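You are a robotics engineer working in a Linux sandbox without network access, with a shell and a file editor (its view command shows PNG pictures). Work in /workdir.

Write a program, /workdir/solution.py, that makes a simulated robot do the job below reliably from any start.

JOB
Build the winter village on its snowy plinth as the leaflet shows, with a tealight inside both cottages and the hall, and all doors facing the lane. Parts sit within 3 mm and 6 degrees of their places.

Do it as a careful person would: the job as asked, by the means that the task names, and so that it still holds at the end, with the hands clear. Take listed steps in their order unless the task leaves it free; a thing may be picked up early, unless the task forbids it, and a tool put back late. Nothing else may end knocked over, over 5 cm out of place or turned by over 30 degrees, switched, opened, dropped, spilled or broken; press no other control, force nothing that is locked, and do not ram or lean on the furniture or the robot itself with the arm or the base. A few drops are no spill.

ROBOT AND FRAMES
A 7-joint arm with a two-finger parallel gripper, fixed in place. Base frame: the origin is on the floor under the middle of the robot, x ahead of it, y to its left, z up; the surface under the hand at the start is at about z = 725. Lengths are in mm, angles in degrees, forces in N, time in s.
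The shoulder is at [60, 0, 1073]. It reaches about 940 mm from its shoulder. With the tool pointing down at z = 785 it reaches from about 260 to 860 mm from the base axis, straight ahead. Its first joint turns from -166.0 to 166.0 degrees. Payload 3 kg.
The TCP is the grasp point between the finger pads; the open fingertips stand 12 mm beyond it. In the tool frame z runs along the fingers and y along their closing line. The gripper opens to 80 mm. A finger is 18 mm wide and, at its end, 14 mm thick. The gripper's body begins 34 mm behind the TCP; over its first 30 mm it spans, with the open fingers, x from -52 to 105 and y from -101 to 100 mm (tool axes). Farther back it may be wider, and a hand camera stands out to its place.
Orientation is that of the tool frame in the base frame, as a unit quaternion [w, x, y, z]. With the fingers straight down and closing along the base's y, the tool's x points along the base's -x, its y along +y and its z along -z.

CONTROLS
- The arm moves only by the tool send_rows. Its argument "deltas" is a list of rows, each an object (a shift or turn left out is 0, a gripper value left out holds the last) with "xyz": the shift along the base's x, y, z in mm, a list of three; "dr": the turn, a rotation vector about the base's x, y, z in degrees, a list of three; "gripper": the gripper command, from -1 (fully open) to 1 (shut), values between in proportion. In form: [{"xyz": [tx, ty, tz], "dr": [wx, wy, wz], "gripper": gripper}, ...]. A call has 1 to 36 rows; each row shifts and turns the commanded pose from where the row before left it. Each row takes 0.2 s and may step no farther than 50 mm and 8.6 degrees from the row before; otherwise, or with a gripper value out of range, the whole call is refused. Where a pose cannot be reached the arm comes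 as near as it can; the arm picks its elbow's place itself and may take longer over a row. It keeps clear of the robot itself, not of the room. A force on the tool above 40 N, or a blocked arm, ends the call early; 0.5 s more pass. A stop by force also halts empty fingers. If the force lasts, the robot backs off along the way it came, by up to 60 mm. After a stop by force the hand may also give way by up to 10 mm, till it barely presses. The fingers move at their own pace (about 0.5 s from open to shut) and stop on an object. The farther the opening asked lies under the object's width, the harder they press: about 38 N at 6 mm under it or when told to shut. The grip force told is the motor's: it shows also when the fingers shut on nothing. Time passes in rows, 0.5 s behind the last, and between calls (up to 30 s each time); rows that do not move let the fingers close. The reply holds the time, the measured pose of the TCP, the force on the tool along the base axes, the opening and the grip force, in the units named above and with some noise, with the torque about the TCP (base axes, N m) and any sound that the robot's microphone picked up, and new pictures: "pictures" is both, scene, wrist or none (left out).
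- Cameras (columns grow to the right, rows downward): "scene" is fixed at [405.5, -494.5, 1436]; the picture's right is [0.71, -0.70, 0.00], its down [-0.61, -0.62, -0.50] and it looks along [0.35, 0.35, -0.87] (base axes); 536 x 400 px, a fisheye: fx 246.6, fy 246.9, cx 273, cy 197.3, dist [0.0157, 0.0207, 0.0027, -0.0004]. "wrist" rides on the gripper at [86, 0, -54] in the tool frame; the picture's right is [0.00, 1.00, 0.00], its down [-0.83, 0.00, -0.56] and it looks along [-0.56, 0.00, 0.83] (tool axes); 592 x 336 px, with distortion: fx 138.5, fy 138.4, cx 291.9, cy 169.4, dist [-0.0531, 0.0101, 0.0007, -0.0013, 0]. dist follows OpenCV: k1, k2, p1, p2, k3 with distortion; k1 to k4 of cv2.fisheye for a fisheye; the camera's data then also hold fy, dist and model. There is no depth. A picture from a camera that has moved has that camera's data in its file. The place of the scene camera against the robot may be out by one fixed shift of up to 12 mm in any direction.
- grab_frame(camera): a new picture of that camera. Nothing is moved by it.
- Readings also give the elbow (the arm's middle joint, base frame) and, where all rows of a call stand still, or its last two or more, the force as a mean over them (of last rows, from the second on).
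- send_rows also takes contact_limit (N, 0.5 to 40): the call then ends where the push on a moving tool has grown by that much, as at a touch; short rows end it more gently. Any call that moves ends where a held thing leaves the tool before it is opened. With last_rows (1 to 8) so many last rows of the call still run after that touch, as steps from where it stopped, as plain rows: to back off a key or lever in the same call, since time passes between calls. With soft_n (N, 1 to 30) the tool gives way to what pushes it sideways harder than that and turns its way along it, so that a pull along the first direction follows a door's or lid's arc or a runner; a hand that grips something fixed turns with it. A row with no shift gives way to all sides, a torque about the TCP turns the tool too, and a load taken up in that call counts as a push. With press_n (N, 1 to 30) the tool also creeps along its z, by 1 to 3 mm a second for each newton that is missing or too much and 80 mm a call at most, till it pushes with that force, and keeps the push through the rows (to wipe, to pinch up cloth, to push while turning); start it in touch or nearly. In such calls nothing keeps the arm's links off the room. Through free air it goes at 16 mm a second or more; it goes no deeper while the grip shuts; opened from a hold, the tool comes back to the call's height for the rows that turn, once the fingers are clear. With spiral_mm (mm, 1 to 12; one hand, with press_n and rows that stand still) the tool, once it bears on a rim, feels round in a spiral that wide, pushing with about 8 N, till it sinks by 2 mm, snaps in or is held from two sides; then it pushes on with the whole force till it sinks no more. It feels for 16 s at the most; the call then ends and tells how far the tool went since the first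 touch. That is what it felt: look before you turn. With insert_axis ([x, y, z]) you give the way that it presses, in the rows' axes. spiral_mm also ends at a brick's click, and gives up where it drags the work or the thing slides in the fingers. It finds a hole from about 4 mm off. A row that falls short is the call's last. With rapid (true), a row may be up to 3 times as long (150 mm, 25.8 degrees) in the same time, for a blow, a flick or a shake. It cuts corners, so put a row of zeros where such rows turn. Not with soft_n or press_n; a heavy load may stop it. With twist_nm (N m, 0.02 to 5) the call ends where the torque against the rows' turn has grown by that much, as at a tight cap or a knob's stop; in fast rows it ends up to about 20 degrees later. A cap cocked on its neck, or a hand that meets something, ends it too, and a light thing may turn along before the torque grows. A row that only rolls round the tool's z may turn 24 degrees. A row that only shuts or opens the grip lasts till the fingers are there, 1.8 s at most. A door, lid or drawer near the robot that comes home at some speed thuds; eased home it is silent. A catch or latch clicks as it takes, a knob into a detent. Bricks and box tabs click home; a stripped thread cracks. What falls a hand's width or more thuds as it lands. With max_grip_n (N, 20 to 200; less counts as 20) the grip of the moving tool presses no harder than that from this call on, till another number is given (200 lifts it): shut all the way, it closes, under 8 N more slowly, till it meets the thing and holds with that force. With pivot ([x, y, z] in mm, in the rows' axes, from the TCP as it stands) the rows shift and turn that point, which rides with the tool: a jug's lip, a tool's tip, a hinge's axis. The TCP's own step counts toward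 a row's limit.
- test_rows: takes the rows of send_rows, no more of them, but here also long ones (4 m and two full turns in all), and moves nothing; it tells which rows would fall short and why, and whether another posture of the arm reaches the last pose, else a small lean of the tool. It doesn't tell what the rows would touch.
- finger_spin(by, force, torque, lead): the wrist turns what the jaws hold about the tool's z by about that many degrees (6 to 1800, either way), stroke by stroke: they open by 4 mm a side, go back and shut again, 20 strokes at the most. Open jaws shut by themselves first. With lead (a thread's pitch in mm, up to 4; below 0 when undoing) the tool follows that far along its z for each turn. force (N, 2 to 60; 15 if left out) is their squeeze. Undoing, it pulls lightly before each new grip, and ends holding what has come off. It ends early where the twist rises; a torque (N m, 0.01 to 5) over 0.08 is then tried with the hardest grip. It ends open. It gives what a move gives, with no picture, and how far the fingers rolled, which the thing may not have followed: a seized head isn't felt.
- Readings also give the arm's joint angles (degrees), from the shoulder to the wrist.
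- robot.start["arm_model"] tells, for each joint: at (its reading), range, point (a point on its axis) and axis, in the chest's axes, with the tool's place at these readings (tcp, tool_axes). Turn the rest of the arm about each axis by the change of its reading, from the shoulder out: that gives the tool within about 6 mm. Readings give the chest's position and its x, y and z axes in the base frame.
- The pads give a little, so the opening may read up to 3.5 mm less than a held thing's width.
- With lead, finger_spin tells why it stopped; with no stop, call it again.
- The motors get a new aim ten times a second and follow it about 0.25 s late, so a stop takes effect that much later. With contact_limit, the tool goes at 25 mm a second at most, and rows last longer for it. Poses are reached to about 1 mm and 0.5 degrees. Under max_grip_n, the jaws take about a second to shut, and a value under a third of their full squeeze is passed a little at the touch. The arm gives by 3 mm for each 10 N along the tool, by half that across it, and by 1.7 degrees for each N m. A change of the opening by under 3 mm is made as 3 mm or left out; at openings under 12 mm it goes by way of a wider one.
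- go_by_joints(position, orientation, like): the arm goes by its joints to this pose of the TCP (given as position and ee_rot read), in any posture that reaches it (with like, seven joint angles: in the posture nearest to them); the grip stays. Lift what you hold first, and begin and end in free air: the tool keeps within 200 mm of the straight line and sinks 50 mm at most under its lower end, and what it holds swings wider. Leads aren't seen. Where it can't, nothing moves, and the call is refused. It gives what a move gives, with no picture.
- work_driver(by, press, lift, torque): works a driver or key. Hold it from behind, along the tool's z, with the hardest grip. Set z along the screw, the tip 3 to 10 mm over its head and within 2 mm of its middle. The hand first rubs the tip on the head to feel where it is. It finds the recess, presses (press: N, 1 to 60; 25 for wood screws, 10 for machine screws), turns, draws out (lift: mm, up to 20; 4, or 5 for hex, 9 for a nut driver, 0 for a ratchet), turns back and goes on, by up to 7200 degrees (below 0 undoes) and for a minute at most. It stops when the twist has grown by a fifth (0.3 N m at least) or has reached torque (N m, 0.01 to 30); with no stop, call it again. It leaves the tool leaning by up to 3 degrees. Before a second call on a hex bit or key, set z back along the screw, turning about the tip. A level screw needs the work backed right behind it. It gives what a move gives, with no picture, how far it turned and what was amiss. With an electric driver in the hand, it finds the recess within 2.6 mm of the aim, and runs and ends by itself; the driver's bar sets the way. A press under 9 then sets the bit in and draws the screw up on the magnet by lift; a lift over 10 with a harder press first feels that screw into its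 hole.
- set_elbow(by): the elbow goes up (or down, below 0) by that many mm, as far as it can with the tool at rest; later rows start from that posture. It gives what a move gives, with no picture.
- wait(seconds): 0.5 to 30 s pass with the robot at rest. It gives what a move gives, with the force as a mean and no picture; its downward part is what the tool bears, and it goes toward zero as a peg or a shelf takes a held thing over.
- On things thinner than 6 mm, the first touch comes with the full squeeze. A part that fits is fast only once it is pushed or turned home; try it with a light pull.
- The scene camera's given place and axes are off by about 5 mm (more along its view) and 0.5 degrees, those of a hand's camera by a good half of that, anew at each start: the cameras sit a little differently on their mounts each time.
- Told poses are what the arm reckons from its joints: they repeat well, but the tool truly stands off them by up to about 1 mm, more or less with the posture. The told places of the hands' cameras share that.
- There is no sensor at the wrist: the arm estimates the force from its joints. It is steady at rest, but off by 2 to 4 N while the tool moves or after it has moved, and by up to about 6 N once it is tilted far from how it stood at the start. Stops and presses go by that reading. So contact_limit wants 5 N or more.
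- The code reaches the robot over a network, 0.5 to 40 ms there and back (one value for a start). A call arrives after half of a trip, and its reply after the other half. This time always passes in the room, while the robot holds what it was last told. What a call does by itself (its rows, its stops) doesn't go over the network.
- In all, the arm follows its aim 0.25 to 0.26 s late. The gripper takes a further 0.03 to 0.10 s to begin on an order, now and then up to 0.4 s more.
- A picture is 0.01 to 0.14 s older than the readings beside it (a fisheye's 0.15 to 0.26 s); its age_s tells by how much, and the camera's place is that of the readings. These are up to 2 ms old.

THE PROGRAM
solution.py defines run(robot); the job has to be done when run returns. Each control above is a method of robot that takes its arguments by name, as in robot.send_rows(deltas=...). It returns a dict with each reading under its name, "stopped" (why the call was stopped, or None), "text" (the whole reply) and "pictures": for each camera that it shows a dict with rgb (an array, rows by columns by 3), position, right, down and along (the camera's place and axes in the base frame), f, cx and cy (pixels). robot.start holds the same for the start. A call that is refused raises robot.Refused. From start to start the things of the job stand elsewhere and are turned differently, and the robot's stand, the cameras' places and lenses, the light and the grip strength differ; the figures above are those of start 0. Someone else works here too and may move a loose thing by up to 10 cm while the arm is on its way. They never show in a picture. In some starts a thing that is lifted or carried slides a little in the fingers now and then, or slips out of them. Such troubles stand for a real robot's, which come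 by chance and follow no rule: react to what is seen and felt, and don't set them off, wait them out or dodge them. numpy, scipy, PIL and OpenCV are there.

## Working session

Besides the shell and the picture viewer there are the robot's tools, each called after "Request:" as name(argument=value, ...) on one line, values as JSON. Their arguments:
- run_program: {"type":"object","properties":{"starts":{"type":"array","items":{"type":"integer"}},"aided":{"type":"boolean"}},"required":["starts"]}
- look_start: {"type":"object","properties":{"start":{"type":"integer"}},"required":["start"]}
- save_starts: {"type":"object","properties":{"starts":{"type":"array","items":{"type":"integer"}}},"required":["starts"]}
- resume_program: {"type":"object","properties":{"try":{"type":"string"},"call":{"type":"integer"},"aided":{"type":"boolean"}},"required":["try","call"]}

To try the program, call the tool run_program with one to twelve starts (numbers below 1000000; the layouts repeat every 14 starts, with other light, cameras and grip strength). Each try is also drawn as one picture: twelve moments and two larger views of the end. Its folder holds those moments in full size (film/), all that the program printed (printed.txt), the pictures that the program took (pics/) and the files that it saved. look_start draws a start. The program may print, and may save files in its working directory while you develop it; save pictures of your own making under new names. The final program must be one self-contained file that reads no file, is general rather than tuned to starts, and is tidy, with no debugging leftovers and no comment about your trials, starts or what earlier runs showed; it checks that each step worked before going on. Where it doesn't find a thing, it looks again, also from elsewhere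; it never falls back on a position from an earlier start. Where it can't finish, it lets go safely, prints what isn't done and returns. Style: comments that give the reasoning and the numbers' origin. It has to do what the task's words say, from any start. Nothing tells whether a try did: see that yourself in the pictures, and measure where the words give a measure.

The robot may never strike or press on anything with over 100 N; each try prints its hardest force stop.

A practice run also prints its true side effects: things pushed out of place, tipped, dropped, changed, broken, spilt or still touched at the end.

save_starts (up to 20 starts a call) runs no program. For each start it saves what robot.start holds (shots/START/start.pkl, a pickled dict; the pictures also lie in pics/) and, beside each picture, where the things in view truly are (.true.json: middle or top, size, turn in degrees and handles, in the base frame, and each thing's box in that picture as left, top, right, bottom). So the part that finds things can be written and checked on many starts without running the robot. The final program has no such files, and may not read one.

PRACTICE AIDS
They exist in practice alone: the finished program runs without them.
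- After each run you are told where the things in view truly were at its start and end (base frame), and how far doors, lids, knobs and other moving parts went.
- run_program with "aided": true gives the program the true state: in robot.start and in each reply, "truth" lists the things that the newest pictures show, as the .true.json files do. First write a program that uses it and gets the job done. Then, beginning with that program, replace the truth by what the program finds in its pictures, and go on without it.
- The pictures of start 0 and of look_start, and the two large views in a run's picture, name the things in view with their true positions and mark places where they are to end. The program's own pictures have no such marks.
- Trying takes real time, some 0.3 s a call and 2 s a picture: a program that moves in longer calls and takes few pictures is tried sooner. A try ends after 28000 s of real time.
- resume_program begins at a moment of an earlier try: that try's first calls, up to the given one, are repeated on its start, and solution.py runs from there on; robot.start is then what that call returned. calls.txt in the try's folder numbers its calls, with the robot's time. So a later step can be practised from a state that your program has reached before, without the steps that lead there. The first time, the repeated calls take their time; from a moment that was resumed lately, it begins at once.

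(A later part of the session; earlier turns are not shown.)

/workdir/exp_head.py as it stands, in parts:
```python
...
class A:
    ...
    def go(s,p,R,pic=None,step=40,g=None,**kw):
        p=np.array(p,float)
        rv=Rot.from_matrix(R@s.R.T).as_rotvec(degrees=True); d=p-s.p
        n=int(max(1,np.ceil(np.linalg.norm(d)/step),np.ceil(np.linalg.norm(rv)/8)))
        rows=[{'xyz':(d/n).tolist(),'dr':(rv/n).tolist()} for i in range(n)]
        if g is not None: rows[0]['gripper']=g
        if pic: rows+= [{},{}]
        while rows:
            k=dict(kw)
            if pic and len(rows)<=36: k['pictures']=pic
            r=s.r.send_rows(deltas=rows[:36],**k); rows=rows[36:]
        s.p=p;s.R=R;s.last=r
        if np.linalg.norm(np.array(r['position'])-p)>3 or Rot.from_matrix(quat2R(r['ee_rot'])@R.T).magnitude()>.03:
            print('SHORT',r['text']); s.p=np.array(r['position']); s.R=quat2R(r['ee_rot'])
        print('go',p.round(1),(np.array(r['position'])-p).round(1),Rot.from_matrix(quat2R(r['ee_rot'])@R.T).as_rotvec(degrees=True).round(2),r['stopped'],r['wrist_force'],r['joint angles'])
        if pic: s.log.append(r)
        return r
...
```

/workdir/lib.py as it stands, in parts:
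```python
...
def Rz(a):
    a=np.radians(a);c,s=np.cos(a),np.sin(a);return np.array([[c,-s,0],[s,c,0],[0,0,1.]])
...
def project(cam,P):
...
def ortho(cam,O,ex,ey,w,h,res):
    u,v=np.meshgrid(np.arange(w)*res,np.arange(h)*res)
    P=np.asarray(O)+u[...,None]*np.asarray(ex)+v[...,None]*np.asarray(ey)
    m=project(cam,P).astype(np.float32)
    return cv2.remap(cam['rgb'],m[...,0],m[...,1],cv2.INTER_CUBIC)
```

View /workdir/v/a.png

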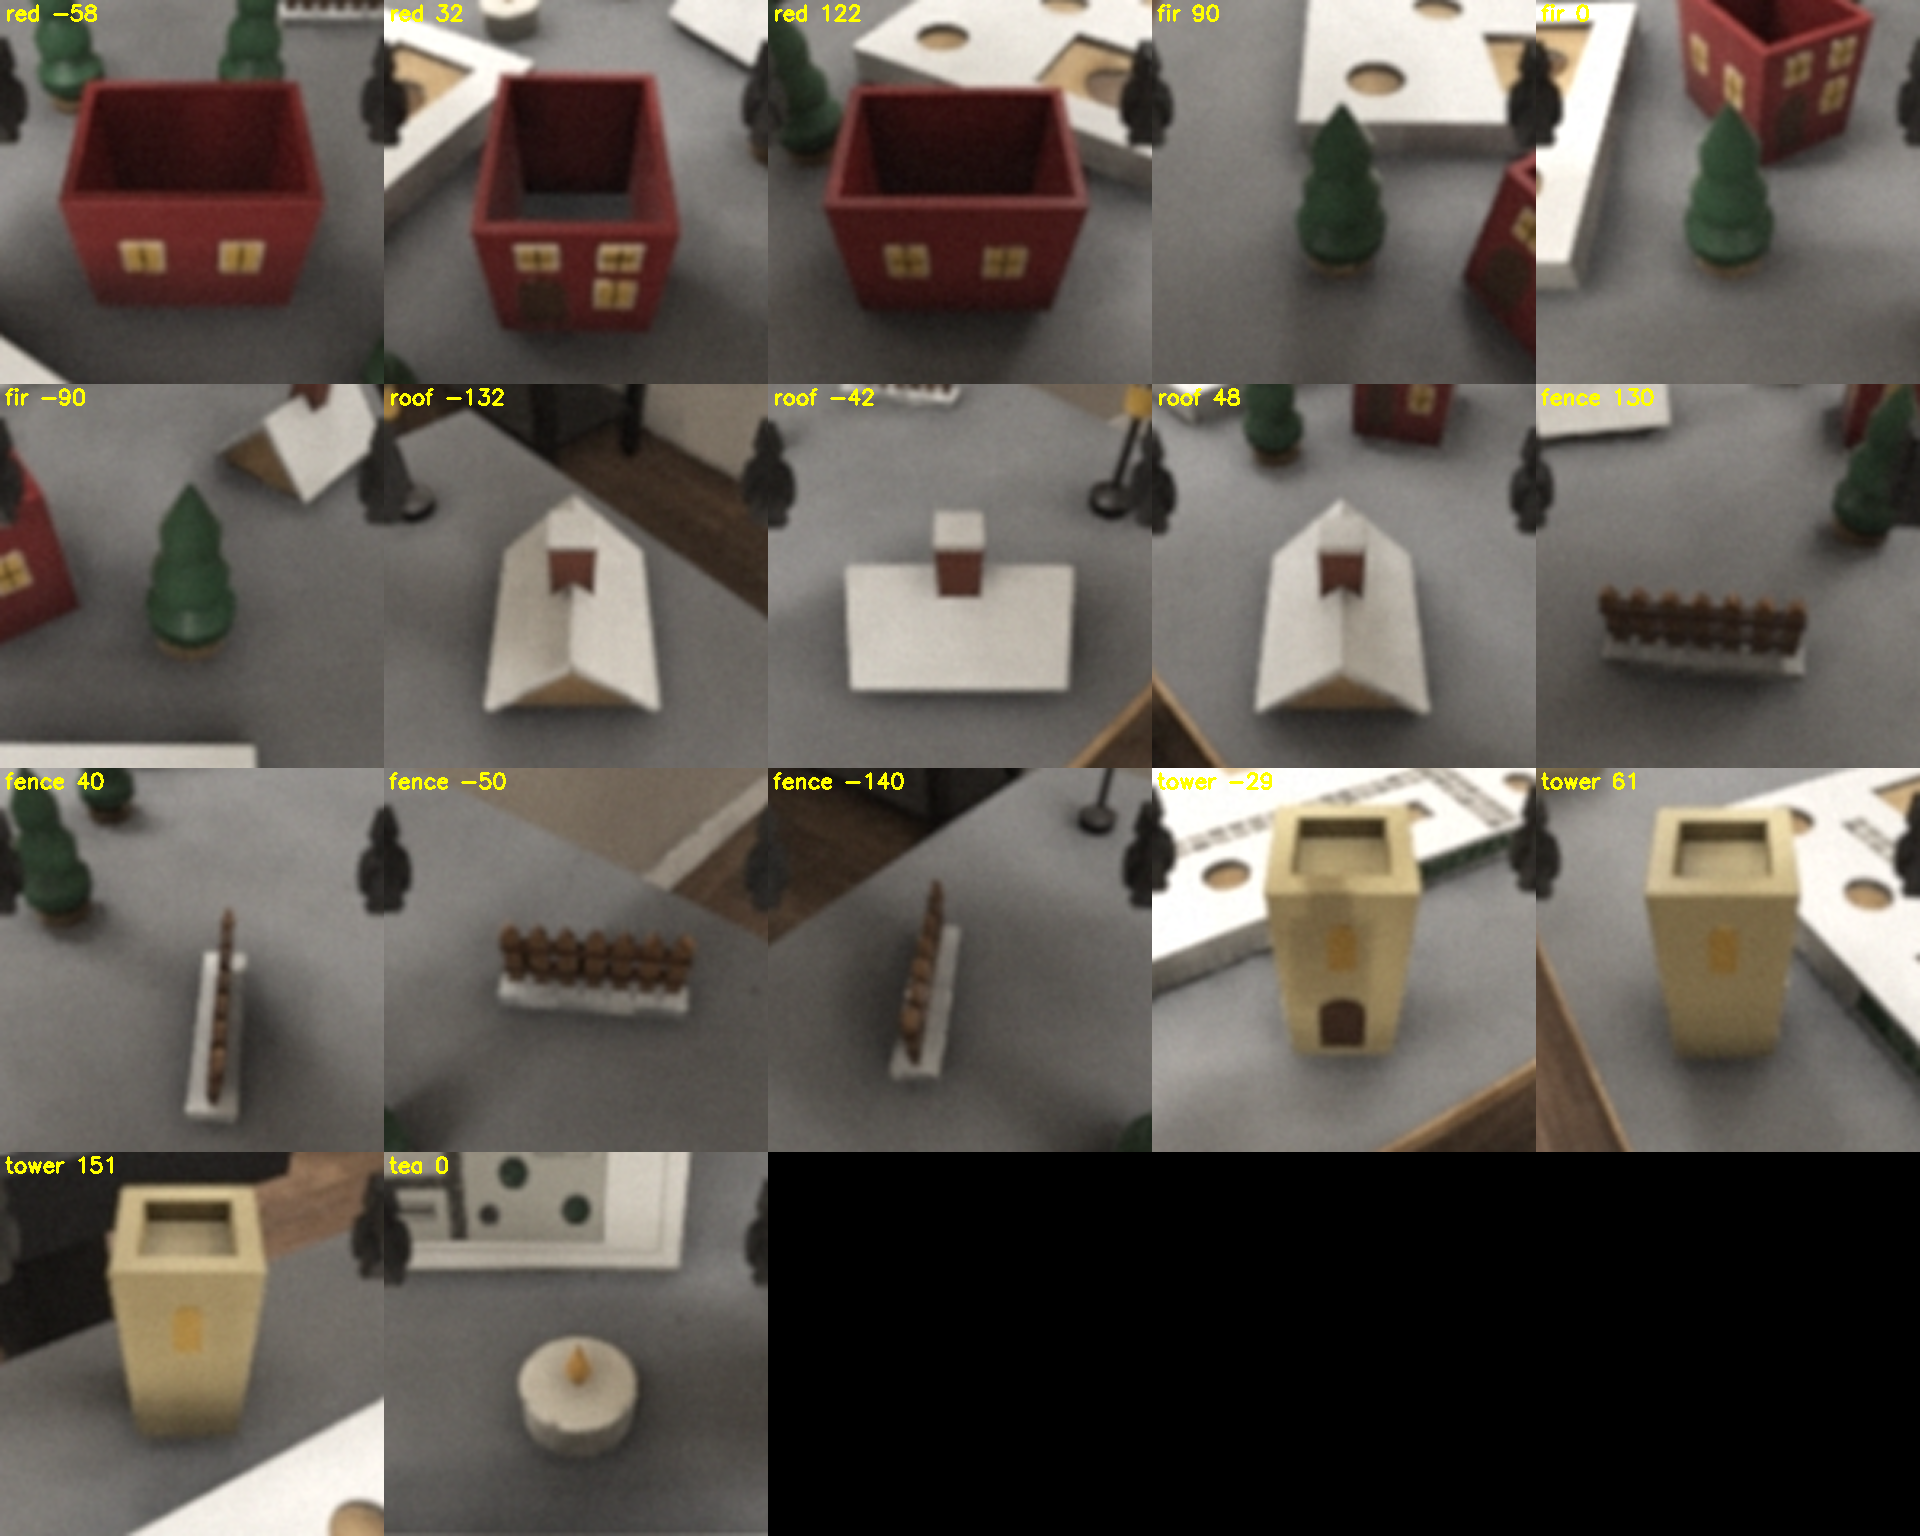

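```bash
cd /workdir; python3 - <<'E'
from lib import *
L=pickle.load(open('runs/003_start4/log.pkl','rb'))
res=0.25
out=[]
for i in (17,):
    c=L[i]['pictures']['wrist']
    R=Rz(-90); O=np.array([511,-100,747.])+R@[-230,110,0]
    im=ortho(c,O,R[:,0],-R[:,1],int(460/res),int(220/res),res)[:,:,::-1].copy()
    for x in range(-220,221,20):
        u=int((x+230)/res); cv2.line(im,(u,0),(u,12),(0,0,255),1); cv2.putText(im,str(x),(u-12,26),0,.45,(0,0,255),1)
    for y in range(-100,101,20):
        v=int((110-y)/res); cv2.line(im,(0,v),(12,v),(0,0,255),1); cv2.putText(im,str(y),(12,v+4),0,.45,(0,0,255),1)
    out.append(im)
cv2.imwrite('v/a.png',np.vstack(out))
E
```

```text
(no output)
```

View /workdir/v/a.png

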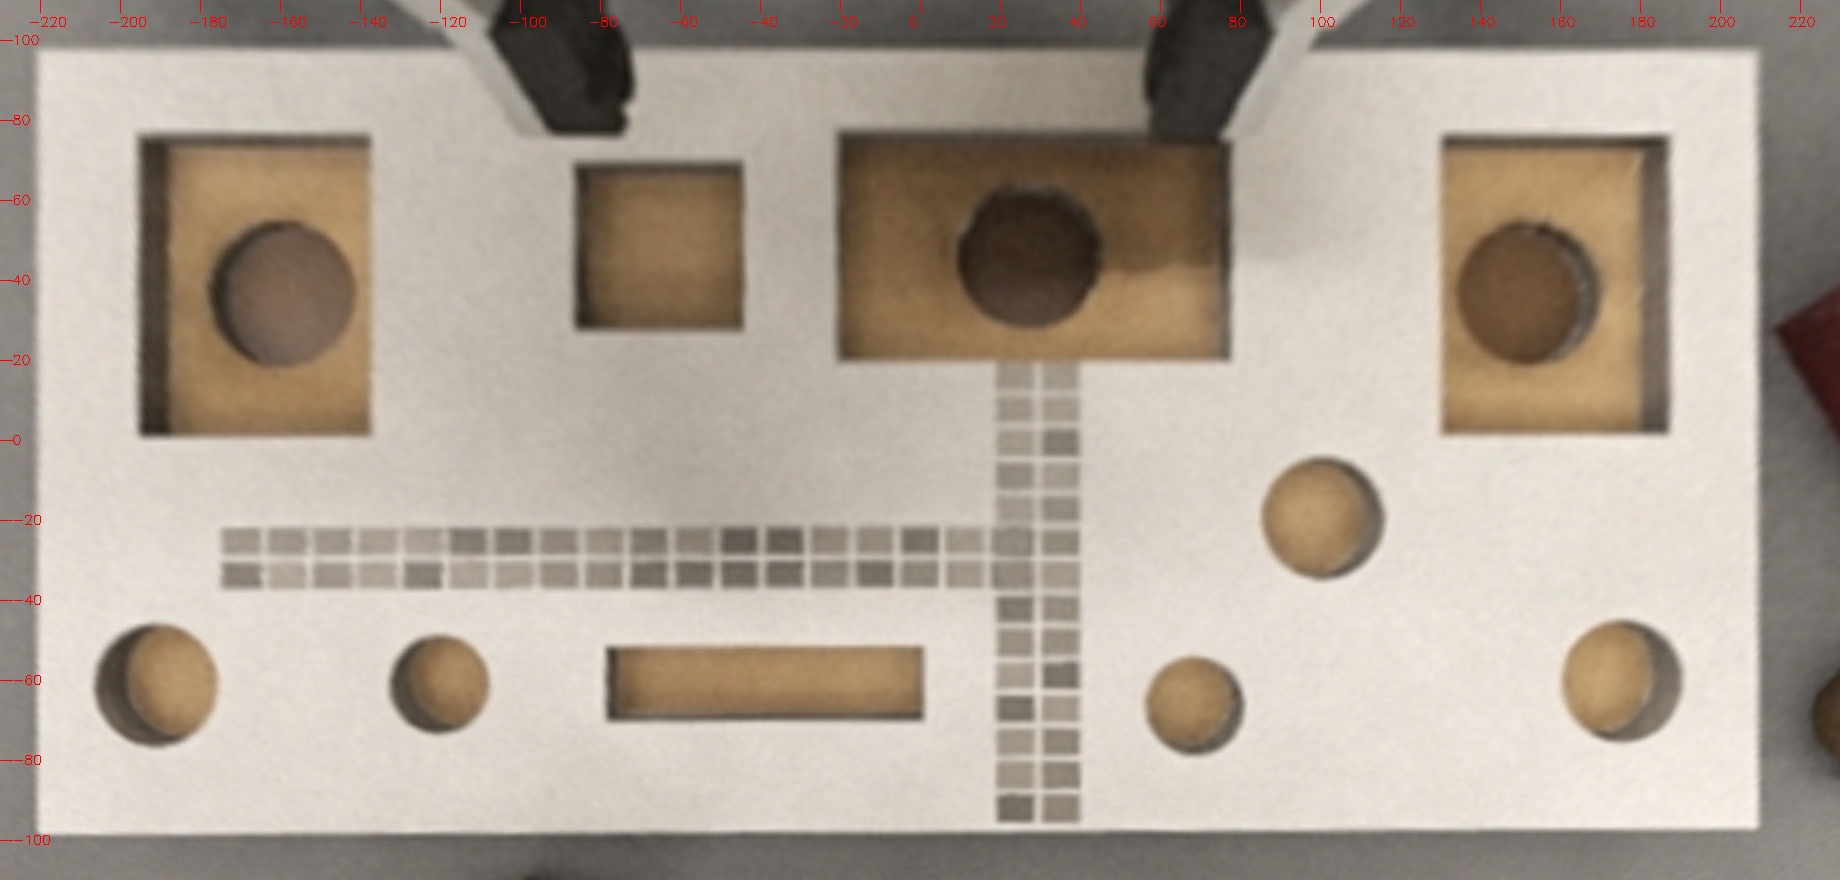

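```bash
cd /workdir; cat > exp_head.py <<'E'
import numpy as np, cv2, pickle, json, time
from scipy.spatial.transform import Rotation as Rot
np.set_printoptions(suppress=True,precision=2,linewidth=200)
def quat2R(q):
    return Rot.from_quat([q[1],q[2],q[3],q[0]]).as_matrix()
def Rz(a):
    a=np.radians(a);c,s=np.cos(a),np.sin(a);return np.array([[c,-s,0],[s,c,0],[0,0,1.]])
def Ry(a):
    a=np.radians(a);c,s=np.cos(a),np.sin(a);return np.array([[c,0,s],[0,1,0],[-s,0,c]])
DOWN=np.diag([-1.,1,-1])
def toolR(yaw,pitch=0):
    return Rz(yaw)@Ry(-pitch)@DOWN
CAMP=np.array([86.,0,-54])
class A:
    def __init__(s,robot):
        s.r=robot; s.last=robot.start; s.p=np.array(s.last['position']); s.R=quat2R(s.last['ee_rot']); s.log=[]; s.yaw=0; s.pitch=0
    def go(s,p,yaw=None,pitch=None,pic=None,step=40,g=None,still=0,**kw):
        p=np.array(p,float)
        yaw=s.yaw if yaw is None else yaw; pitch=s.pitch if pitch is None else pitch
        d=p-s.p
        n=int(max(1,np.ceil(np.linalg.norm(d)/step),np.ceil(np.hypot(yaw-s.yaw,pitch-s.pitch)/8)))
        rows=[];R=s.R
        for i in range(1,n+1):
            R2=toolR(s.yaw+(yaw-s.yaw)*i/n,s.pitch+(pitch-s.pitch)*i/n)
            rows.append({'xyz':(d/n).tolist(),'dr':Rot.from_matrix(R2@R.T).as_rotvec(degrees=True).tolist()}); R=R2
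        if g is not None: rows[0]['gripper']=g
        rows+= [{}]*(still if still else 2 if pic else 0)
        while rows:
            k=dict(kw)
            if pic and len(rows)<=36: k['pictures']=pic
            r=s.r.send_rows(deltas=rows[:36],**k); rows=rows[36:]
        s.p=p;s.R=R;s.last=r;s.yaw=yaw;s.pitch=pitch
        print('go',p.round(1),yaw,np.array(r['position'])-p,Rot.from_matrix(quat2R(r['ee_rot'])@R.T).as_rotvec(degrees=True),r['stopped'],r['wrist_force'],r['finger_gap'],r['joint angles'])
        if r['stopped'] or 'out of reach' in r['text']:
            print('SHORT',r['text']); s.p=np.array(r['position']); s.R=quat2R(r['ee_rot'])
        if pic: s.log.append(r)
        return r
    def cam(s,c,yaw,pitch,**k):
        R=toolR(yaw,pitch); return s.go(np.array(c)-R@CAMP,yaw,pitch,pic='wrist',**k)
    def elbow(s):
        r=s.r.set_elbow(by=300); print('elbow',np.array(r['position'])-s.p,r['joint angles'],r['t']-s.last['t'],r['text'].split('\n')[-5:]); s.last=r
    def save(s,name='log.pkl'):
        pickle.dump(s.log,open(name,'wb'))
E
cat exp_head.py > solution.py; cat >> solution.py <<'E'
def run(robot):
    a=A(robot)
    a.go([500,-100,950])
    a.elbow()
    for yaw in (-100,-50,0,50,90,135,170):
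        for p in ([520,-230,835],[500,-100,900],[540,20,850]) if yaw in (-100,0,90,170) else ([520,-100,840],):
            a.go(p,yaw,0,pic='wrist')
        a.elbow()
    a.go([520,-100,880],90,-25,pic='wrist')
    a.go([520,-100,880],0,-25,pic='wrist')
    a.go([560,-100,880],0,15,pic='wrist')
    a.go([540,-100,800],0,0,pic='wrist')
    for i in range(4):
        r=robot.wait(seconds=0.5); print('wait',np.array(r['position'])-a.p,r['ee_rot'])
    for i in range(3):
        r=robot.grab_frame(camera='wrist'); c=r['pictures']['wrist']; print(list(r.keys()),c['position'],c['along'],c['right'],c['age_s']); a.log.append(r)
    for d in ([.3,0,0],[.3,0,0],[.3,0,0],[-.3,0,0],[-.3,0,0],[0,.3,0],[0,.3,0],[0,-.3,0],[0,-1,0],[0,0,-10],[0,0,-10],[0,0,20]):
        r=a.go(a.p+d,pic='wrist'); c=r['pictures']['wrist']; print('   cam',c['position']-(a.p+a.R@CAMP))
    a.save()
E
```

```text
(no output)
```

Request:
run_program(starts=[4])

```text
start 4: the program ran to its end; ended at 69 s after 47 calls; force stops 0; side effects: none; picture: runs/006_start4/film.png
truly, at the start (base frame, mm): snowy plinth middle [511.0, -100.0, 736.0], turned -90.0 degrees; battery tealight middle [688.0, -105.0, 743.0], turned 36.0 degrees; red cottage middle [528.0, -398.0, 756.0], turned -58.0 degrees; short snowy roof middle [739.0, -398.0, 754.0], turned 158.0 degrees; battery tealight middle [670.0, -31.0, 743.0], turned 10.0 degrees; cream church hall middle [353.0, 286.0, 756.0], turned -82.0 degrees; long snowy roof middle [757.0, 248.0, 755.0], turned 60.0 degrees; battery tealight middle [664.0, -261.0, 743.0], turned 118.0 degrees; blue cottage middle [675.0, 69.0, 756.0], turned -180.0 degrees; short snowy roof middle [368.0, -510.0, 754.0], turned 138.0 degrees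; cream church tower middle [359.0, 1.0, 769.0], turned -119.0 degrees; brown belfry middle [530.0, 270.0, 744.0], turned 4.0 degrees; teal spire middle [485.0, 333.0, 756.0], turned 92.0 degrees; green wooden fir middle [431.0, -380.0, 762.0], turned 24.0 degrees; green wooden fir middle [639.0, -452.0, 762.0], turned 144.0 degrees; green wooden fir middle [557.0, -502.0, 762.0], turned -150.0 degrees
truly, at the end (base frame, mm): snowy plinth middle [511.0, -100.0, 736.0], turned -90.0 degrees; battery tealight middle [688.0, -105.0, 743.0], turned 36.0 degrees; red cottage middle [528.0, -398.0, 756.0], turned -58.0 degrees; short snowy roof middle [739.0, -398.0, 754.0], turned 158.0 degrees; battery tealight middle [670.0, -31.0, 743.0], turned 10.0 degrees; cream church hall middle [353.0, 286.0, 756.0], turned -82.0 degrees; long snowy roof middle [757.0, 248.0, 755.0], turned 60.0 degrees; battery tealight middle [664.0, -261.0, 743.0], turned 118.0 degrees; blue cottage middle [675.0, 69.0, 756.0], turned -180.0 degrees; short snowy roof middle [368.0, -510.0, 754.0], turned 138.0 degrees; cream church tower middle [359.0, 1.0, 769.0], turned -119.0 degrees; brown belfry middle [530.0, 270.0, 744.0], turned 4.0 degrees; teal spire middle [485.0, 333.0, 756.0], turned 92.0 degrees; green wooden fir middle [431.0, -380.0, 762.0], turned 24.0 degrees; green wooden fir middle [639.0, -452.0, 762.0], turned 144.0 degrees; green wooden fir middle [557.0, -502.0, 762.0], turned -150.0 degrees
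0.   -0.11  0.  ] None [-1.8, 0.4, 0.0] 79.9 [-11.6, 21.1, -0.1, 138.7, 0.2, 20.1, -12.0]
wait [-1.1  0.4 -0.6] [0.001, 0.0, 1.0, 0.0]
wait [-1.1  0.4 -0.6] [0.001, 0.0, 1.0, 0.0]
wait [-1.1  0.4 -0.6] [0.001, 0.0, 1.0, 0.0]
wait [-1.1  0.4 -0.6] [0.001, 0.0, 1.0, 0.0]
['stopped', 'text', 'taken', 'pictures'] [452.1 -99.3 853.4] [ 0.56  0.   -0.83] [-0.  1.  0.] 0.029
['stopped', 'text', 'taken', 'pictures'] [452.1 -99.4 853.4] [ 0.56  0.   -0.83] [-0.  1.  0.] 0.046
['stopped', 'text', 'taken', 'pictures'] [452.1 -99.3 853.4] [ 0.56  0.   -0.83] [-0.  1.  0.] 0.03
go [ 540.3 -100.   800. ] 0 [-1.4  0.4 -0.6] [ 0.   -0.11  0.  ] None [-1.9, 0.6, 0.0] 79.9 [-11.6, 21.1, -0.1, 138.7, 0.2, 20.1, -12.0]
   cam [-2.2  0.7 -0.6]
go [ 540.6 -100.   800. ] 0 [-0.7  0.1 -0.4] [ 0.   -0.11  0.  ] None [-1.5, 0.7, -0.1] 79.9 [-11.6, 21.2, -0.1, 138.5, 0.2, 20.2, -12.0]
   cam [-1.7  0.4 -0.6]
go [ 540.9 -100.   800. ] 0 [-0.9  0.1 -0.4] [ 0.   -0.11  0.  ] None [-1.5, 0.8, -0.1] 79.9 [-11.6, 21.2, -0.1, 138.5, 0.2, 20.2, -12.0]
   cam [-2.   0.4 -0.6]
go [ 540.6 -100.   800. ] 0 [-0.7  0.1 -0.4] [ 0.   -0.11  0.  ] None [-1.5, 0.7, 0.0] 79.9 [-11.6, 21.2, -0.1, 138.5, 0.2, 20.2, -12.0]
   cam [-1.7  0.3 -0.6]
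go [ 540.3 -100.   800. ] 0 [-0.4  0.1 -0.4] [ 0.   -0.11  0.  ] None [-1.5, 0.8, 0.0] 79.9 [-11.6, 21.2, -0.1, 138.5, 0.2, 20.2, -12.0]
   cam [-1.4  0.3 -0.6]
go [540.3 -99.7 800. ] 0 [-0.3 -0.2 -0.4] [ 0.   -0.11  0.  ] None [-1.4, 0.7, -0.1] 79.9 [-11.6, 21.2, -0.1, 138.5, 0.2, 20.2, -12.0]
   cam [-1.4  0.  -0.6]
go [540.3 -99.4 800. ] 0 [-0.4 -0.5 -0.4] [ 0.   -0.11  0.  ] None [-1.5, 0.8, 0.0] 79.9 [-11.6, 21.2, -0.1, 138.5, 0.2, 20.2, -12.0]
   cam [-1.4 -0.2 -0.6]
go [540.3 -99.7 800. ] 0 [-0.4 -0.2 -0.4] [ 0.   -0.11  0.  ] None [-1.5, 0.7, -0.1] 79.9 [-11.6, 21.2, -0.1, 138.5, 0.2, 20.2, -12.0]
   cam [-1.4  0.  -0.6]
go [ 540.3 -100.7  800. ] 0 [-0.4  0.  -0.4] [ 0.   -0.11  0.  ] None [-2.0, 1.0, 0.1] 79.9 [-11.7, 21.2, -0.1, 138.5, 0.3, 20.2, -12.1]
   cam [-1.4  0.2 -0.5]
go [ 540.3 -100.7  790. ] 0 [-1.1  0.2 -0.6] [ 0.   -0.11  0.  ] None [-1.1, 1.0, 0.1] 79.9 [-11.7, 22.7, -0.1, 138.2, 0.3, 18.9, -12.1]
   cam [-1.9  0.4 -0.6]
go [ 540.3 -100.7  780. ] 0 [-0.9 -0.1 -0.7] [ 0.   -0.11  0.  ] None [-1.0, -0.2, 0.8] 79.9 [-11.7, 24.4, -0.1, 137.8, 0.3, 17.6, -12.1]
   cam [-1.8  0.2 -0.8]
go [ 540.3 -100.7  800. ] 0 [-1.2  0.2 -0.6] [ 0.   -0.11  0.  ] None [-1.0, 0.2, 0.8] 79.9 [-11.7, 21.1, -0.1, 138.6, 0.3, 20.1, -12.1]
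   cam [-2.4  0.2 -0.9]
```

```bash
cd /workdir; head -32 runs/006_start4/printed.txt | cut -c1-230; python3 - <<'E'
from lib import *
np.set_printoptions(suppress=True,precision=3,linewidth=200)
L=pickle.load(open('runs/006_start4/log.pkl','rb'))
for r in L[:19:2]:
    c=r['pictures']['wrist']; R=quat2R(r['ee_rot']); 
    print(R.T@(c['position']-r['position']), R.T@c['right'],R.T@c['along'], c['position'])
print(L[19]['taken'],L[19]['text'])
E
```

```text
go [ 500. -100.  950.] 0 [-0.2  0.5 -0.2] [ 0.    0.   -0.11] None [-2.1, 0.6, 1.2] 79.9 [8.0, -6.0, -21.0, 145.2, -3.3, 40.5, -10.3]
elbow [-0.2  0.5 -0.2] [8.0, -6.0, -21.0, 145.2, -3.3, 40.5, -10.3] 0.8000000000000003 ['joint angles: [8.0, -6.0, -21.0, 145.2, -3.3, 40.5, -10.3]', 'elbow: [106.9, -23.0, 1394.9]', 'out of reach, approached as far as the arm can
go [ 520. -230.  835.] -100 [-0.2  0.4  0.4] [-0.18 -0.15 -0.14] None [-0.1, 0.8, 0.2] 79.9 [4.4, 21.3, -28.8, 134.0, 21.3, 28.6, 58.5]
go [ 500. -100.  900.] -100 [-0.4  0.4  0.1] [-0.18 -0.15 -0.14] None [-0.9, 0.0, 0.1] 79.9 [20.5, 1.1, -33.2, 146.9, 0.9, 32.1, 86.7]
go [540.  20. 850.] -100 [ 0.2 -0.3  0.4] [-0.09 -0.07 -0.14] None [-0.5, 0.9, 0.2] 79.9 [27.0, 13.4, -23.2, 141.2, 11.4, 26.8, 94.3]
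elbow [ 0.  -0.2  0.3] [27.1, 13.4, -23.2, 141.2, 11.4, 26.8, 94.3] 0.8000000000000007 ['joint angles: [27.1, 13.4, -23.2, 141.2, 11.4, 26.8, 94.3]', 'elbow: [205.8, 37.9, 1362.8]', 'out of reach, approached as far as the arm can:
go [ 520. -100.  840.] -50 [-1.1 -0.3  0.2] [ 0.1  -0.05  0.1 ] None [-1.6, 0.9, 0.2] 79.9 [7.6, 13.3, -18.5, 143.1, 10.2, 24.5, 30.2]
elbow [-1.1 -0.3  0.2] [7.7, 13.3, -18.5, 143.1, 10.2, 24.5, 30.2] 0.7999999999999989 ['joint angles: [7.7, 13.3, -18.5, 143.1, 10.2, 24.5, 30.2]', 'elbow: [211.1, -6.0, 1363.1]', 'out of reach, approached as far as the arm can: r
go [ 520. -230.  835.] 0 [-1.3 -0.5  0.5] [ 0.11 -0.23  0.11] None [-1.9, 0.0, -0.5] 79.9 [-13.8, 18.7, -12.0, 134.7, 8.9, 27.1, -33.2]
go [ 500. -100.  900.] 0 [-0.3 -0.6  0.3] [0.   0.11 0.  ] None [-0.3, 0.7, -0.9] 79.9 [-2.8, 1.0, -10.0, 146.7, 0.3, 32.4, -13.1]
go [540.  20. 850.] 0 [-1.3 -0.5  0.4] [0.   0.11 0.  ] None [-1.7, 0.1, -0.1] 79.9 [5.6, 12.1, -3.0, 141.5, 1.5, 26.5, 1.3]
elbow [-1.3 -0.7  0.5] [5.5, 12.1, -3.0, 141.5, 1.5, 26.5, 1.3] 0.8999999999999986 ['joint angles: [5.5, 12.1, -3.0, 141.5, 1.5, 26.5, 1.3]', 'elbow: [206.0, 10.1, 1364.9]', 'out of reach, approached as far as the arm can: row 1',
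go [ 520. -100.  840.] 50 [-1.7 -0.5  0.6] [-0.01 -0.26  0.16] None [-2.7, 2.1, -0.1] 79.9 [-12.2, 12.4, -0.1, 143.5, 0.0, 23.9, -62.4]
elbow [-1.6 -0.5  0.7] [-12.2, 12.4, -0.1, 143.5, 0.0, 23.9, -62.3] 0.9000000000000021 ['joint angles: [-12.2, 12.4, -0.1, 143.5, 0.0, 23.9, -62.3]', 'elbow: [205.2, -32.1, 1364.0]', 'out of reach, approached as far as the arm can
go [ 520. -230.  835.] 90 [-1.5 -0.1  0.2] [0.08 0.08 0.08] None [-0.9, 0.6, -0.9] 79.9 [-29.9, 18.3, 3.0, 134.7, -1.8, 27.1, -115.5]
go [ 500. -100.  900.] 90 [-1.6  0.1  0.6] [0.08 0.08 0.08] None [-2.2, -0.6, -1.4] 79.9 [-21.6, 0.8, 8.7, 146.9, -0.1, 32.5, -102.9]
go [540.  20. 850.] 90 [-1.4 -0.2  0. ] [0.08 0.08 0.08] None [-1.4, -0.1, -0.1] 79.9 [-11.8, 12.5, 13.3, 141.5, -6.2, 26.6, -83.3]
elbow [-1.4 -0.4  0.2] [-11.8, 12.5, 13.3, 141.5, -6.1, 26.6, -83.3] 0.8999999999999986 ['joint angles: [-11.8, 12.5, 13.3, 141.5, -6.1, 26.6, -83.3]', 'elbow: [207.0, -11.0, 1364.1]', 'out of reach, approached as far as the arm c
go [ 520. -100.  840.] 135 [-0.8 -0.4  0.7] [ 0.04  0.11 -0.03] None [-1.1, 0.0, 1.6] 79.9 [-29.1, 13.1, 15.5, 143.1, -8.3, 24.6, -141.4]
elbow [-0.8 -0.4  0.7] [-29.0, 13.1, 15.5, 143.1, -8.3, 24.6, -141.3] 0.8999999999999986 ['joint angles: [-29.0, 13.1, 15.5, 143.1, -8.3, 24.6, -141.3]', 'elbow: [201.0, -52.9, 1363.1]', 'out of reach, approached as far as the arm
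go [ 520. -230.  835.] 170 [-1.3 -0.5  0.1] [0.12 0.1  0.02] None [-0.6, -0.3, 1.1] 79.9 [-45.0, 19.3, 17.1, 134.4, -11.9, 27.7, -188.3]
go [ 500. -100.  900.] 170 [-1.1  0.  -0.2] [ 0.11 -0.01  0.02] None [-0.3, 2.7, -0.4] 79.9 [-39.3, 1.0, 26.3, 146.8, -0.7, 32.3, -182.3]
go [540.  20. 850.] 170 [-1.  -0.4 -0.4] [ 0.11 -0.01 -0.1 ] None [-0.8, 1.5, 0.1] 79.9 [-27.4, 14.0, 27.9, 141.2, -14.2, 27.1, -157.5]
elbow [-1.1 -0.4 -0.4] [-27.4, 14.0, 27.9, 141.2, -14.2, 27.1, -157.5] 0.8000000000000043 ['joint angles: [-27.4, 14.0, 27.9, 141.2, -14.2, 27.1, -157.5]', 'elbow: [207.9, -33.0, 1361.9]', 'out of reach, approached as far as the a
go [ 520. -100.  880.] 90 [-1.   0.  -0.1] [ 0.07 -0.08  0.02] None [-2.4, -0.1, 1.4] 79.9 [-12.4, 7.3, 4.4, 142.3, -46.3, 36.0, -58.8]
go [ 520. -100.  880.] 0 [-0.7 -0.1 -0.2] [ 0.22 -0.04 -0.05] None [-0.5, 0.0, 0.2] 79.9 [-12.3, 16.9, 1.5, 124.3, -5.3, 63.5, -7.3]
go [ 560. -100.  880.] 0 [-1.3 -0.3 -0.3] [0.  0.3 0. ] None [-0.4, 0.7, 0.1] 79.9 [-17.0, 9.7, 6.2, 145.1, 9.3, 11.0, -19.9]
go [ 540. -100.  800.] 0 [-1.1  0.4 -0.6] [ 0.   -0.11  0.  ] None [-1.8, 0.4, 0.0] 79.9 [-11.6, 21.1, -0.1, 138.7, 0.2, 20.1, -12.0]
wait [-1.1  0.4 -0.6] [0.001, 0.0, 1.0, 0.0]
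wait [-1.1  0.4 -0.6] [0.001, 0.0, 1.0, 0.0]
wait [-1.1  0.4 -0.6] [0.001, 0.0, 1.0, 0.0]
wait [-1.1  0.4 -0.6] [0.001, 0.0, 1.0, 0.0]
[ 86.097  -1.035 -53.925] [ 0.001  1.    -0.001] [-0.561  0.001  0.828] [ 533.8 -144.5  889.1]
[ 86.398  -0.956 -54.012] [ 0.     1.    -0.001] [-0.563  0.002  0.827] [554.4 105.  904.3]
[ 86.983   0.282 -54.248] [-0.001  1.    -0.   ] [-0.563 -0.     0.826] [ 431.5 -230.5  889.4]
[ 86.908   0.2   -54.026] [-0.001  1.     0.   ] [-0.563 -0.     0.826] [451.9  19.7 904.6]
[ 86.023   0.898 -53.821] [-0.     1.     0.001] [-0.563 -0.001  0.827] [ 517.8 -316.2  888.9]
[ 85.823   0.898 -54.02 ] [-0.     1.     0.001] [-0.562 -0.001  0.827] [537.9 -66.1 903.9]
[ 85.327   0.192 -54.085] [-0.  1. -0.] [-0.561 -0.     0.828] [ 602.8 -245.6  889. ]
[ 85.58   -0.318 -54.215] [ 0.001  1.    -0.001] [-0.562  0.001  0.827] [623.3   4.8 903.8]
[ 86.77    0.184 -53.481] [-0.     1.     0.001] [-0.564 -0.001  0.826] [ 463.2 -100.2  964.9]
[ 86.592   0.3   -54.173] [ 0.  1. -0.] [-0.563  0.     0.826] [452.2 -99.3 853.4]
 taken
```

```bash
cd /workdir; python3 - <<'E'
from lib import *
# hand mask: variance over many pictures with open fingers
ims=[]
for f in ['003_start4','004_start4','006_start4']:
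    L=pickle.load(open(f'runs/{f}/log.pkl','rb'))
    ims+=[r['pictures']['wrist']['rgb'] for r in L]
m=np.median(np.array(ims),0).astype(np.uint8)
im=cv2.resize(m[190:,130:460,::-1],None,fx=5,fy=5,interpolation=cv2.INTER_CUBIC)
im=np.clip(im.astype(float)*1.5,0,255).astype(np.uint8)
for x in range(140,460,20): cv2.line(im,((x-130)*5+2,0),((x-130)*5+2,730),(0,0,255),1); cv2.putText(im,str(x),((x-130)*5+4,14),0,.5,(0,0,255),1)
for y in range(200,336,20): cv2.line(im,(0,(y-190)*5+2),(1650,(y-190)*5+2),(0,0,255),1); cv2.putText(im,str(y),(0,(y-190)*5),0,.5,(0,0,255),1)
cv2.imwrite('v/a.png',im)
E
```

```text
(no output)
```

View /workdir/v/a.png

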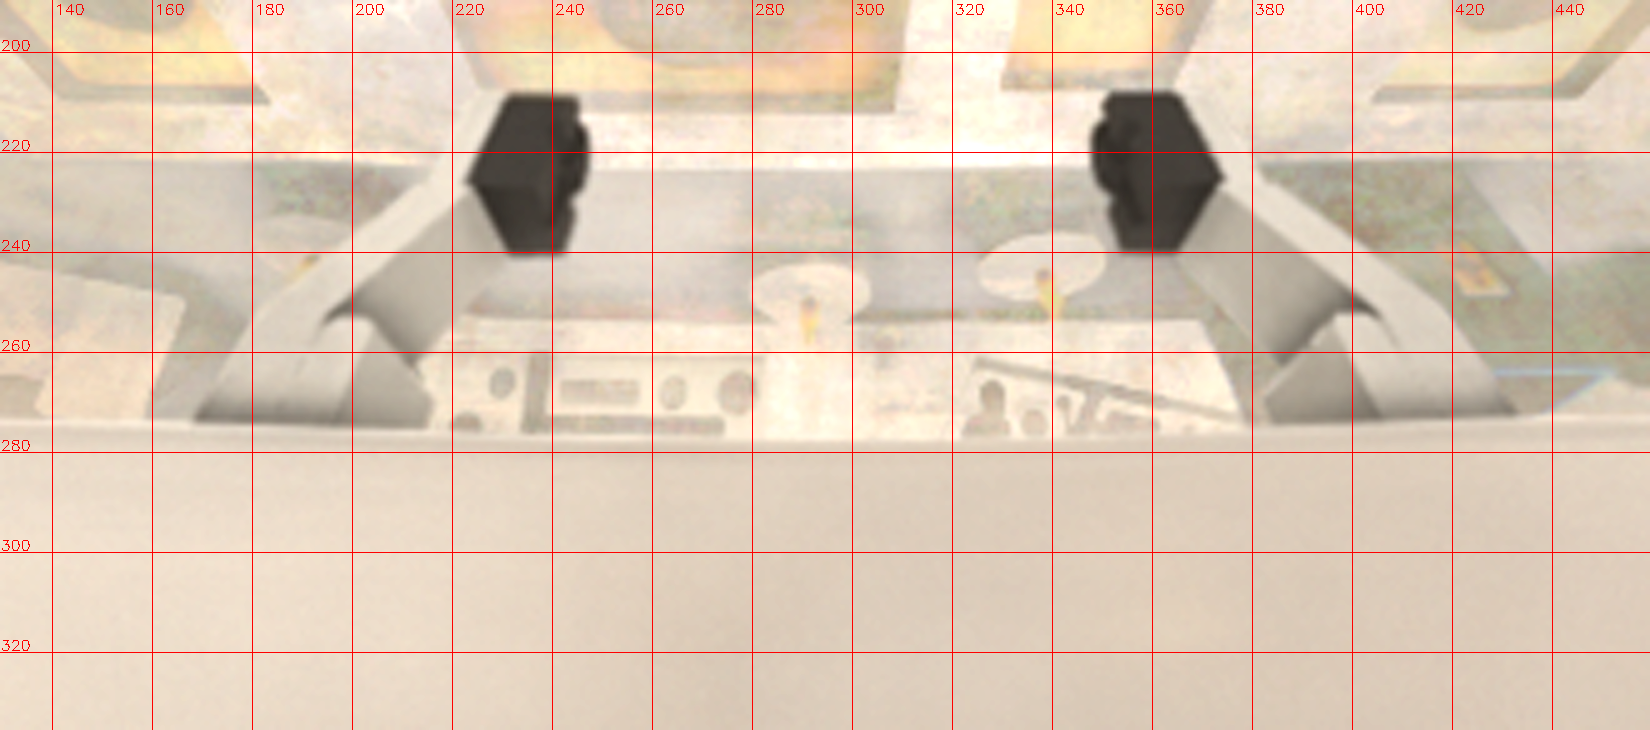

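```bash
cd /workdir; cat > bundle.py <<'E'
from lib import *
from scipy.optimize import least_squares
from scipy.ndimage import map_coordinates, gaussian_filter
np.set_printoptions(suppress=True,precision=2,linewidth=200)
def load(f,idx=None):
    L=pickle.load(open(f'runs/{f}/log.pkl','rb'))
    return [r for i,r in enumerate(L) if 'position' in r and (idx is None or i in idx)]
def corr(c,d,intr=(0,0,0,0,0)):
    M=np.array([c['right'],c['down'],c['along']]).T
    M2=M@Rot.from_rotvec(d[3:6],degrees=True).as_matrix()
    o=dict(c); o['position']=c['position']+M@d[:3]; o['right'],o['down'],o['along']=M2.T
    o['f']=c['f']+intr[0];o['fy']=c['fy']+intr[0];o['cx']=c['cx']+intr[1];o['cy']=c['cy']+intr[2]
    k=np.array(c['dist']);k[0]+=intr[3]*.01;k[1]+=intr[4]*.01;o['dist']=k
    return o
def handfree(uv):
    u,v=uv.T; a=np.abs(u-292)
    return (u>8)&(u<584)&(v>8)&(v<262)&~((v>196)&(a>36)&(a<95+np.maximum(v-215,0)*1.3))
G0=[[0,0,440,200],[-165,40,59.2,77.2],[168,40,59.2,77.2],[35,50,101.2,59.2],[-61,50,43.2,43.2],[-34,-61.5,81,19],
    [-190,-62,31],[108,-19,31],[185,-61,31],[-117.5,-62,25],[76,-67,25]]
def shape(g):
    if len(g)==4:
        P=[];N=[]
        for ax in (0,1):
            for s in (-1,1):
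                n=int(G0n[id(g)][2+1-ax]/3) if False else 14
                t=np.linspace(-.42,.42,n)
                p=np.zeros((n,2));p[:,ax]=s*g[2+ax]/2;p[:,1-ax]=t*g[3-ax];P.append(p+g[:2]);nn=np.zeros((n,2));nn[:,ax]=s;N.append(nn)
        return np.vstack(P),np.vstack(N)
    a=np.arange(24)*np.pi/12;N=np.c_[np.cos(a),np.sin(a)]
    return g[:2]+N*g[2]/2,N
def model(G):
    P=[];N=[]
    for i,g in enumerate(G):
        p,n=shape(np.array(g,float));P.append(p);N.append(n if i else -n)   # N points to the white
    return np.vstack(P),np.vstack(N)
def unpack(x):
    G=[G0[0]];k=0
    for g in G0[1:]: G.append(x[k:k+len(g)]);k+=len(g)
    return G
def world(P,pose): return np.c_[P,np.zeros(len(P))]@Rz(pose[3]).T+pose[:3]
def measure(c,P,N,pose,w):
    W=world(P,pose);uv=project(c,W);t=project(c,world(P+np.c_[-N[:,1],N[:,0]]*.5,pose))-uv;t/=np.linalg.norm(t,axis=1,keepdims=True)
    n=np.c_[-t[:,1],t[:,0]]; n*=np.sign(((project(c,world(P+N*.5,pose))-uv)*n).sum(1))[:,None]
    ok=handfree(uv)&(((W-c['position'])@c['along'])/np.linalg.norm(W-c['position'],axis=1)>.42)
    im=gaussian_filter(c['rgb'][:,:,2].astype(float),.6)
    s=np.arange(-w-1,w+1.01,.25)
    pr=sum(map_coordinates(im,(uv[:,None]+s[None,:,None]*n[:,None]+k*t[:,None]).transpose(2,0,1)[::-1],order=3) for k in (-1,0,1))/3
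    g=pr[:,4:]-pr[:,:-4];sg=s[2:-2]
    j=np.clip(g.argmax(1),1,g.shape[1]-2);i=np.arange(len(j));a,b,cc=g[i,j-1],g[i,j],g[i,j+1]
    off=sg[j]+.25*np.clip((a-cc)/(2*(a-2*b+cc)-1e-9),-1,1)
    ok&=(b>8)&(np.abs(off)<w)
    return ok,uv+off[:,None]*n,n
def run(R,freeintr,freeG=True,perview=False,G=None):
    cams=[r['pictures']['wrist'] for r in R]
    g0=np.concatenate((G or G0)[1:])
    x=np.r_[511,-100,747,-90,np.zeros(6),np.zeros(5),0,g0,np.zeros(len(cams)*6)]
    ng=len(g0)
    def cam(x,i):
        c=corr(cams[i],x[4:10],x[10:15])
        return corr(c,x[16+ng+6*i:22+ng+6*i])
    for it,w in enumerate((8,5,3,2,1.5)):
        P,N=model(unpack(x[16:16+ng]))
        M=[measure(cam(x,i),P,N,x[:4],w) for i in range(len(cams))]
        free=np.zeros(len(x),bool);free[:10]=True
        if it>=2:
            free[15]=True
            if freeG: free[16:16+ng]=True
            if freeintr: free[10:15]=True
            if perview: free[16+ng:]=True
        def res(y):
            z=x.copy();z[free]=y
            W=world(model(unpack(z[16:16+ng]))[0],z[:4]);o=[]
            for i,(ok,q,n) in enumerate(M): o.append(((project(cam(z,i),W[ok])-q[ok])*n[ok]).sum(1)+z[15])
            return np.concatenate(o+[(z[16+ng:].reshape(-1,6)*[.3,.3,.3,2,2,2]).ravel()])
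        s=least_squares(res,x[free],loss='cauchy',f_scale=w/8,max_nfev=12,x_scale='jac');x[free]=s.x
        print(w,len(s.fun),'mad',np.median(np.abs(s.fun))*1.48)
    print('pose',x[:4],'cam',x[4:10],'intr',x[10:15],'bias',x[15])
    if freeG:
        for g in unpack(x[16:16+ng]): print(np.array(g))
    if perview: print(x[16+ng:].reshape(-1,6))
    return x
if __name__=='__main__':
    R=load('006_start4',range(19))
    run(R,False); run(R,True); run(R,True,perview=True)
E
time python3 bundle.py
```

```text
8 6675 mad 0.39404474581815185
5 6876 mad 0.35655241005344074
3 6874 mad 0.18533521439735778
2 6882 mad 0.18277967720524332
1.5 6883 mad 0.18159839048273432
pose [510.48 -99.97 747.44 -90.04] cam [-4.12 -0.17 -4.26 -0.23 -0.15  0.06] intr [0. 0. 0. 0. 0.] bias -0.22173444759824143
[  0   0 440 200]
[-164.95   39.99   59.71   77.73]
[168.09  39.93  59.75  77.6 ]
[ 34.07  49.91 101.79  59.75]
[-61.84  50.    43.77  43.63]
[-34.96 -62.01  81.59  19.53]
[-189.97  -62.01   31.35]
[108.05 -19.99  31.58]
[184.99 -61.9   31.55]
[-117.91  -61.99   25.35]
[ 75.   -67.95  25.44]
8 6675 mad 0.39404474581815185
5 6876 mad 0.35655241005344074
3 6874 mad 0.16269509455502368
2 6882 mad 0.1601133980130913
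1.5 6882 mad 0.15821638344700883
pose [510.48 -99.99 747.28 -90.05] cam [-4.63 -0.52 -4.08 -0.09 -0.2   0.09] intr [ 0.05 -0.54 -0.58  0.01  0.01] bias -0.21615984367950808
[  0   0 440 200]
[-164.93   39.99   59.61   77.71]
[168.06  39.95  59.69  77.65]
[ 34.06  49.93 101.71  59.8 ]
[-61.88  50.01  43.73  43.64]
[-35.   -62.06  81.54  19.52]
[-189.92  -62.03   31.35]
[108.05 -20.02  31.58]
[184.95 -61.98  31.44]
[-117.92  -62.01   25.39]
[ 75.04 -68.01  25.45]
8 6675 mad 0.39404474581815185
5 6876 mad 0.35655241005344074
3 6874 mad 0.10174484860940687
2 6881 mad 0.09916343202953805
1.5 6881 mad 0.09799643113646624
pose [ 510.36 -100.09  747.4   -90.08] cam [-4.61 -0.31 -4.68 -0.12 -0.2   0.12] intr [ 0.26 -0.51 -0.39  0.    0.01] bias -0.27136575195608137
[  0   0 440 200]
[-165.17   40.02   59.81   77.98]
[168.11  39.98  59.84  77.93]
[ 33.99  49.97 101.94  60.04]
[-62.05  50.05  43.89  43.91]
[-35.09 -62.15  81.75  19.66]
[-190.14  -62.07   31.56]
[108.04 -20.07  31.75]
[185.1  -62.09  31.63]
[-118.12  -62.11   25.55]
[ 75.04 -68.11  25.62]
[[-0.13  0.27  0.14 -0.01  0.02  0.01]
 [-0.12  0.09 -0.06 -0.01 -0.02 -0.05]
 [ 0.22  0.26  0.14  0.01 -0.   -0.03]
 [-0.05 -0.19 -0.07 -0.04 -0.03  0.01]
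 [-0.08 -0.23  0.12  0.04 -0.05 -0.04]
 [-0.05  0.17  0.05  0.01 -0.01 -0.01]
 [ 0.18 -0.09  0.13 -0.02  0.    0.  ]
 [ 0.07 -0.04  0.03  0.    0.    0.01]
 [-0.14 -0.02 -0.17  0.02  0.06  0.05]
 [ 0.01 -0.11  0.05  0.    0.05  0.03]
 [-0.11  0.03  0.2   0.02  0.02  0.02]
 [ 0.01  0.25 -0.06  0.01 -0.01  0.01]
 [-0.09  0.02 -0.08 -0.06  0.01  0.03]
 [ 0.03 -0.24 -0.45 -0.09 -0.    0.02]
 [-0.06 -0.05  0.07 -0.04 -0.03  0.01]
 [ 0.12  0.04 -0.06 -0.    0.04 -0.03]
 [ 0.17  0.04 -0.23  0.09 -0.04 -0.02]
 [ 0.18 -0.03 -0.    0.01  0.01  0.  ]
 [-0.1  -0.14  0.11  0.03  0.   -0.01]]
real	0m35.817s
user	0m46.203s
sys	0m0.507s
```

```bash
cd /workdir; cat exp_head.py > solution.py; cat >> solution.py <<'E'
def run(robot):
    a=A(robot)
    def view(n,x,y,w,pitch,d,z):
        c=np.array([x,y,z])-Rz(w)@[d,0,0]; p=c-toolR(w,pitch)@CAMP
        if a.p[2]<880: a.go([a.p[0],a.p[1],890])
        a.go([p[0],p[1],890],w,pitch)
        r=a.go(p,pic='wrist'); r['tag']=(n,x,y,w)
    view('lamp',378,392,-60,45,110,790)
    view('spire',485,333,-70,45,110,785)
    view('belfry',530,270,150,45,105,780)
    view('long',757,248,60,30,125,820)
    view('long',757,248,-30,40,120,800)
    view('long',757,248,15,10,110,860)
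    view('blue',675,69,0,20,120,840)
    view('blue',675,69,90,10,120,860)
    view('blue',675,69,-80,10,120,860)
    view('tea',664,-261,0,45,100,790)
    view('tea',664,-261,60,10,80,835)
    view('fir',431,-380,-90,45,110,795)
    view('fir',431,-380,10,40,110,795)
    view('roof',368,-510,48,40,125,800)
    view('roof',368,-510,-42,25,105,830)
    view('roof',368,-510,-100,10,100,865)
    view('fence',543,-602,-50,20,70,845)
    view('fence',543,-602,-140,35,115,805)
    view('fence',543,-602,0,35,100,800)
    view('fence',543,-602,110,20,90,820)
    a.go([543,-550,900],0,0)
    a.save()
E
```

```text
(no output)
```

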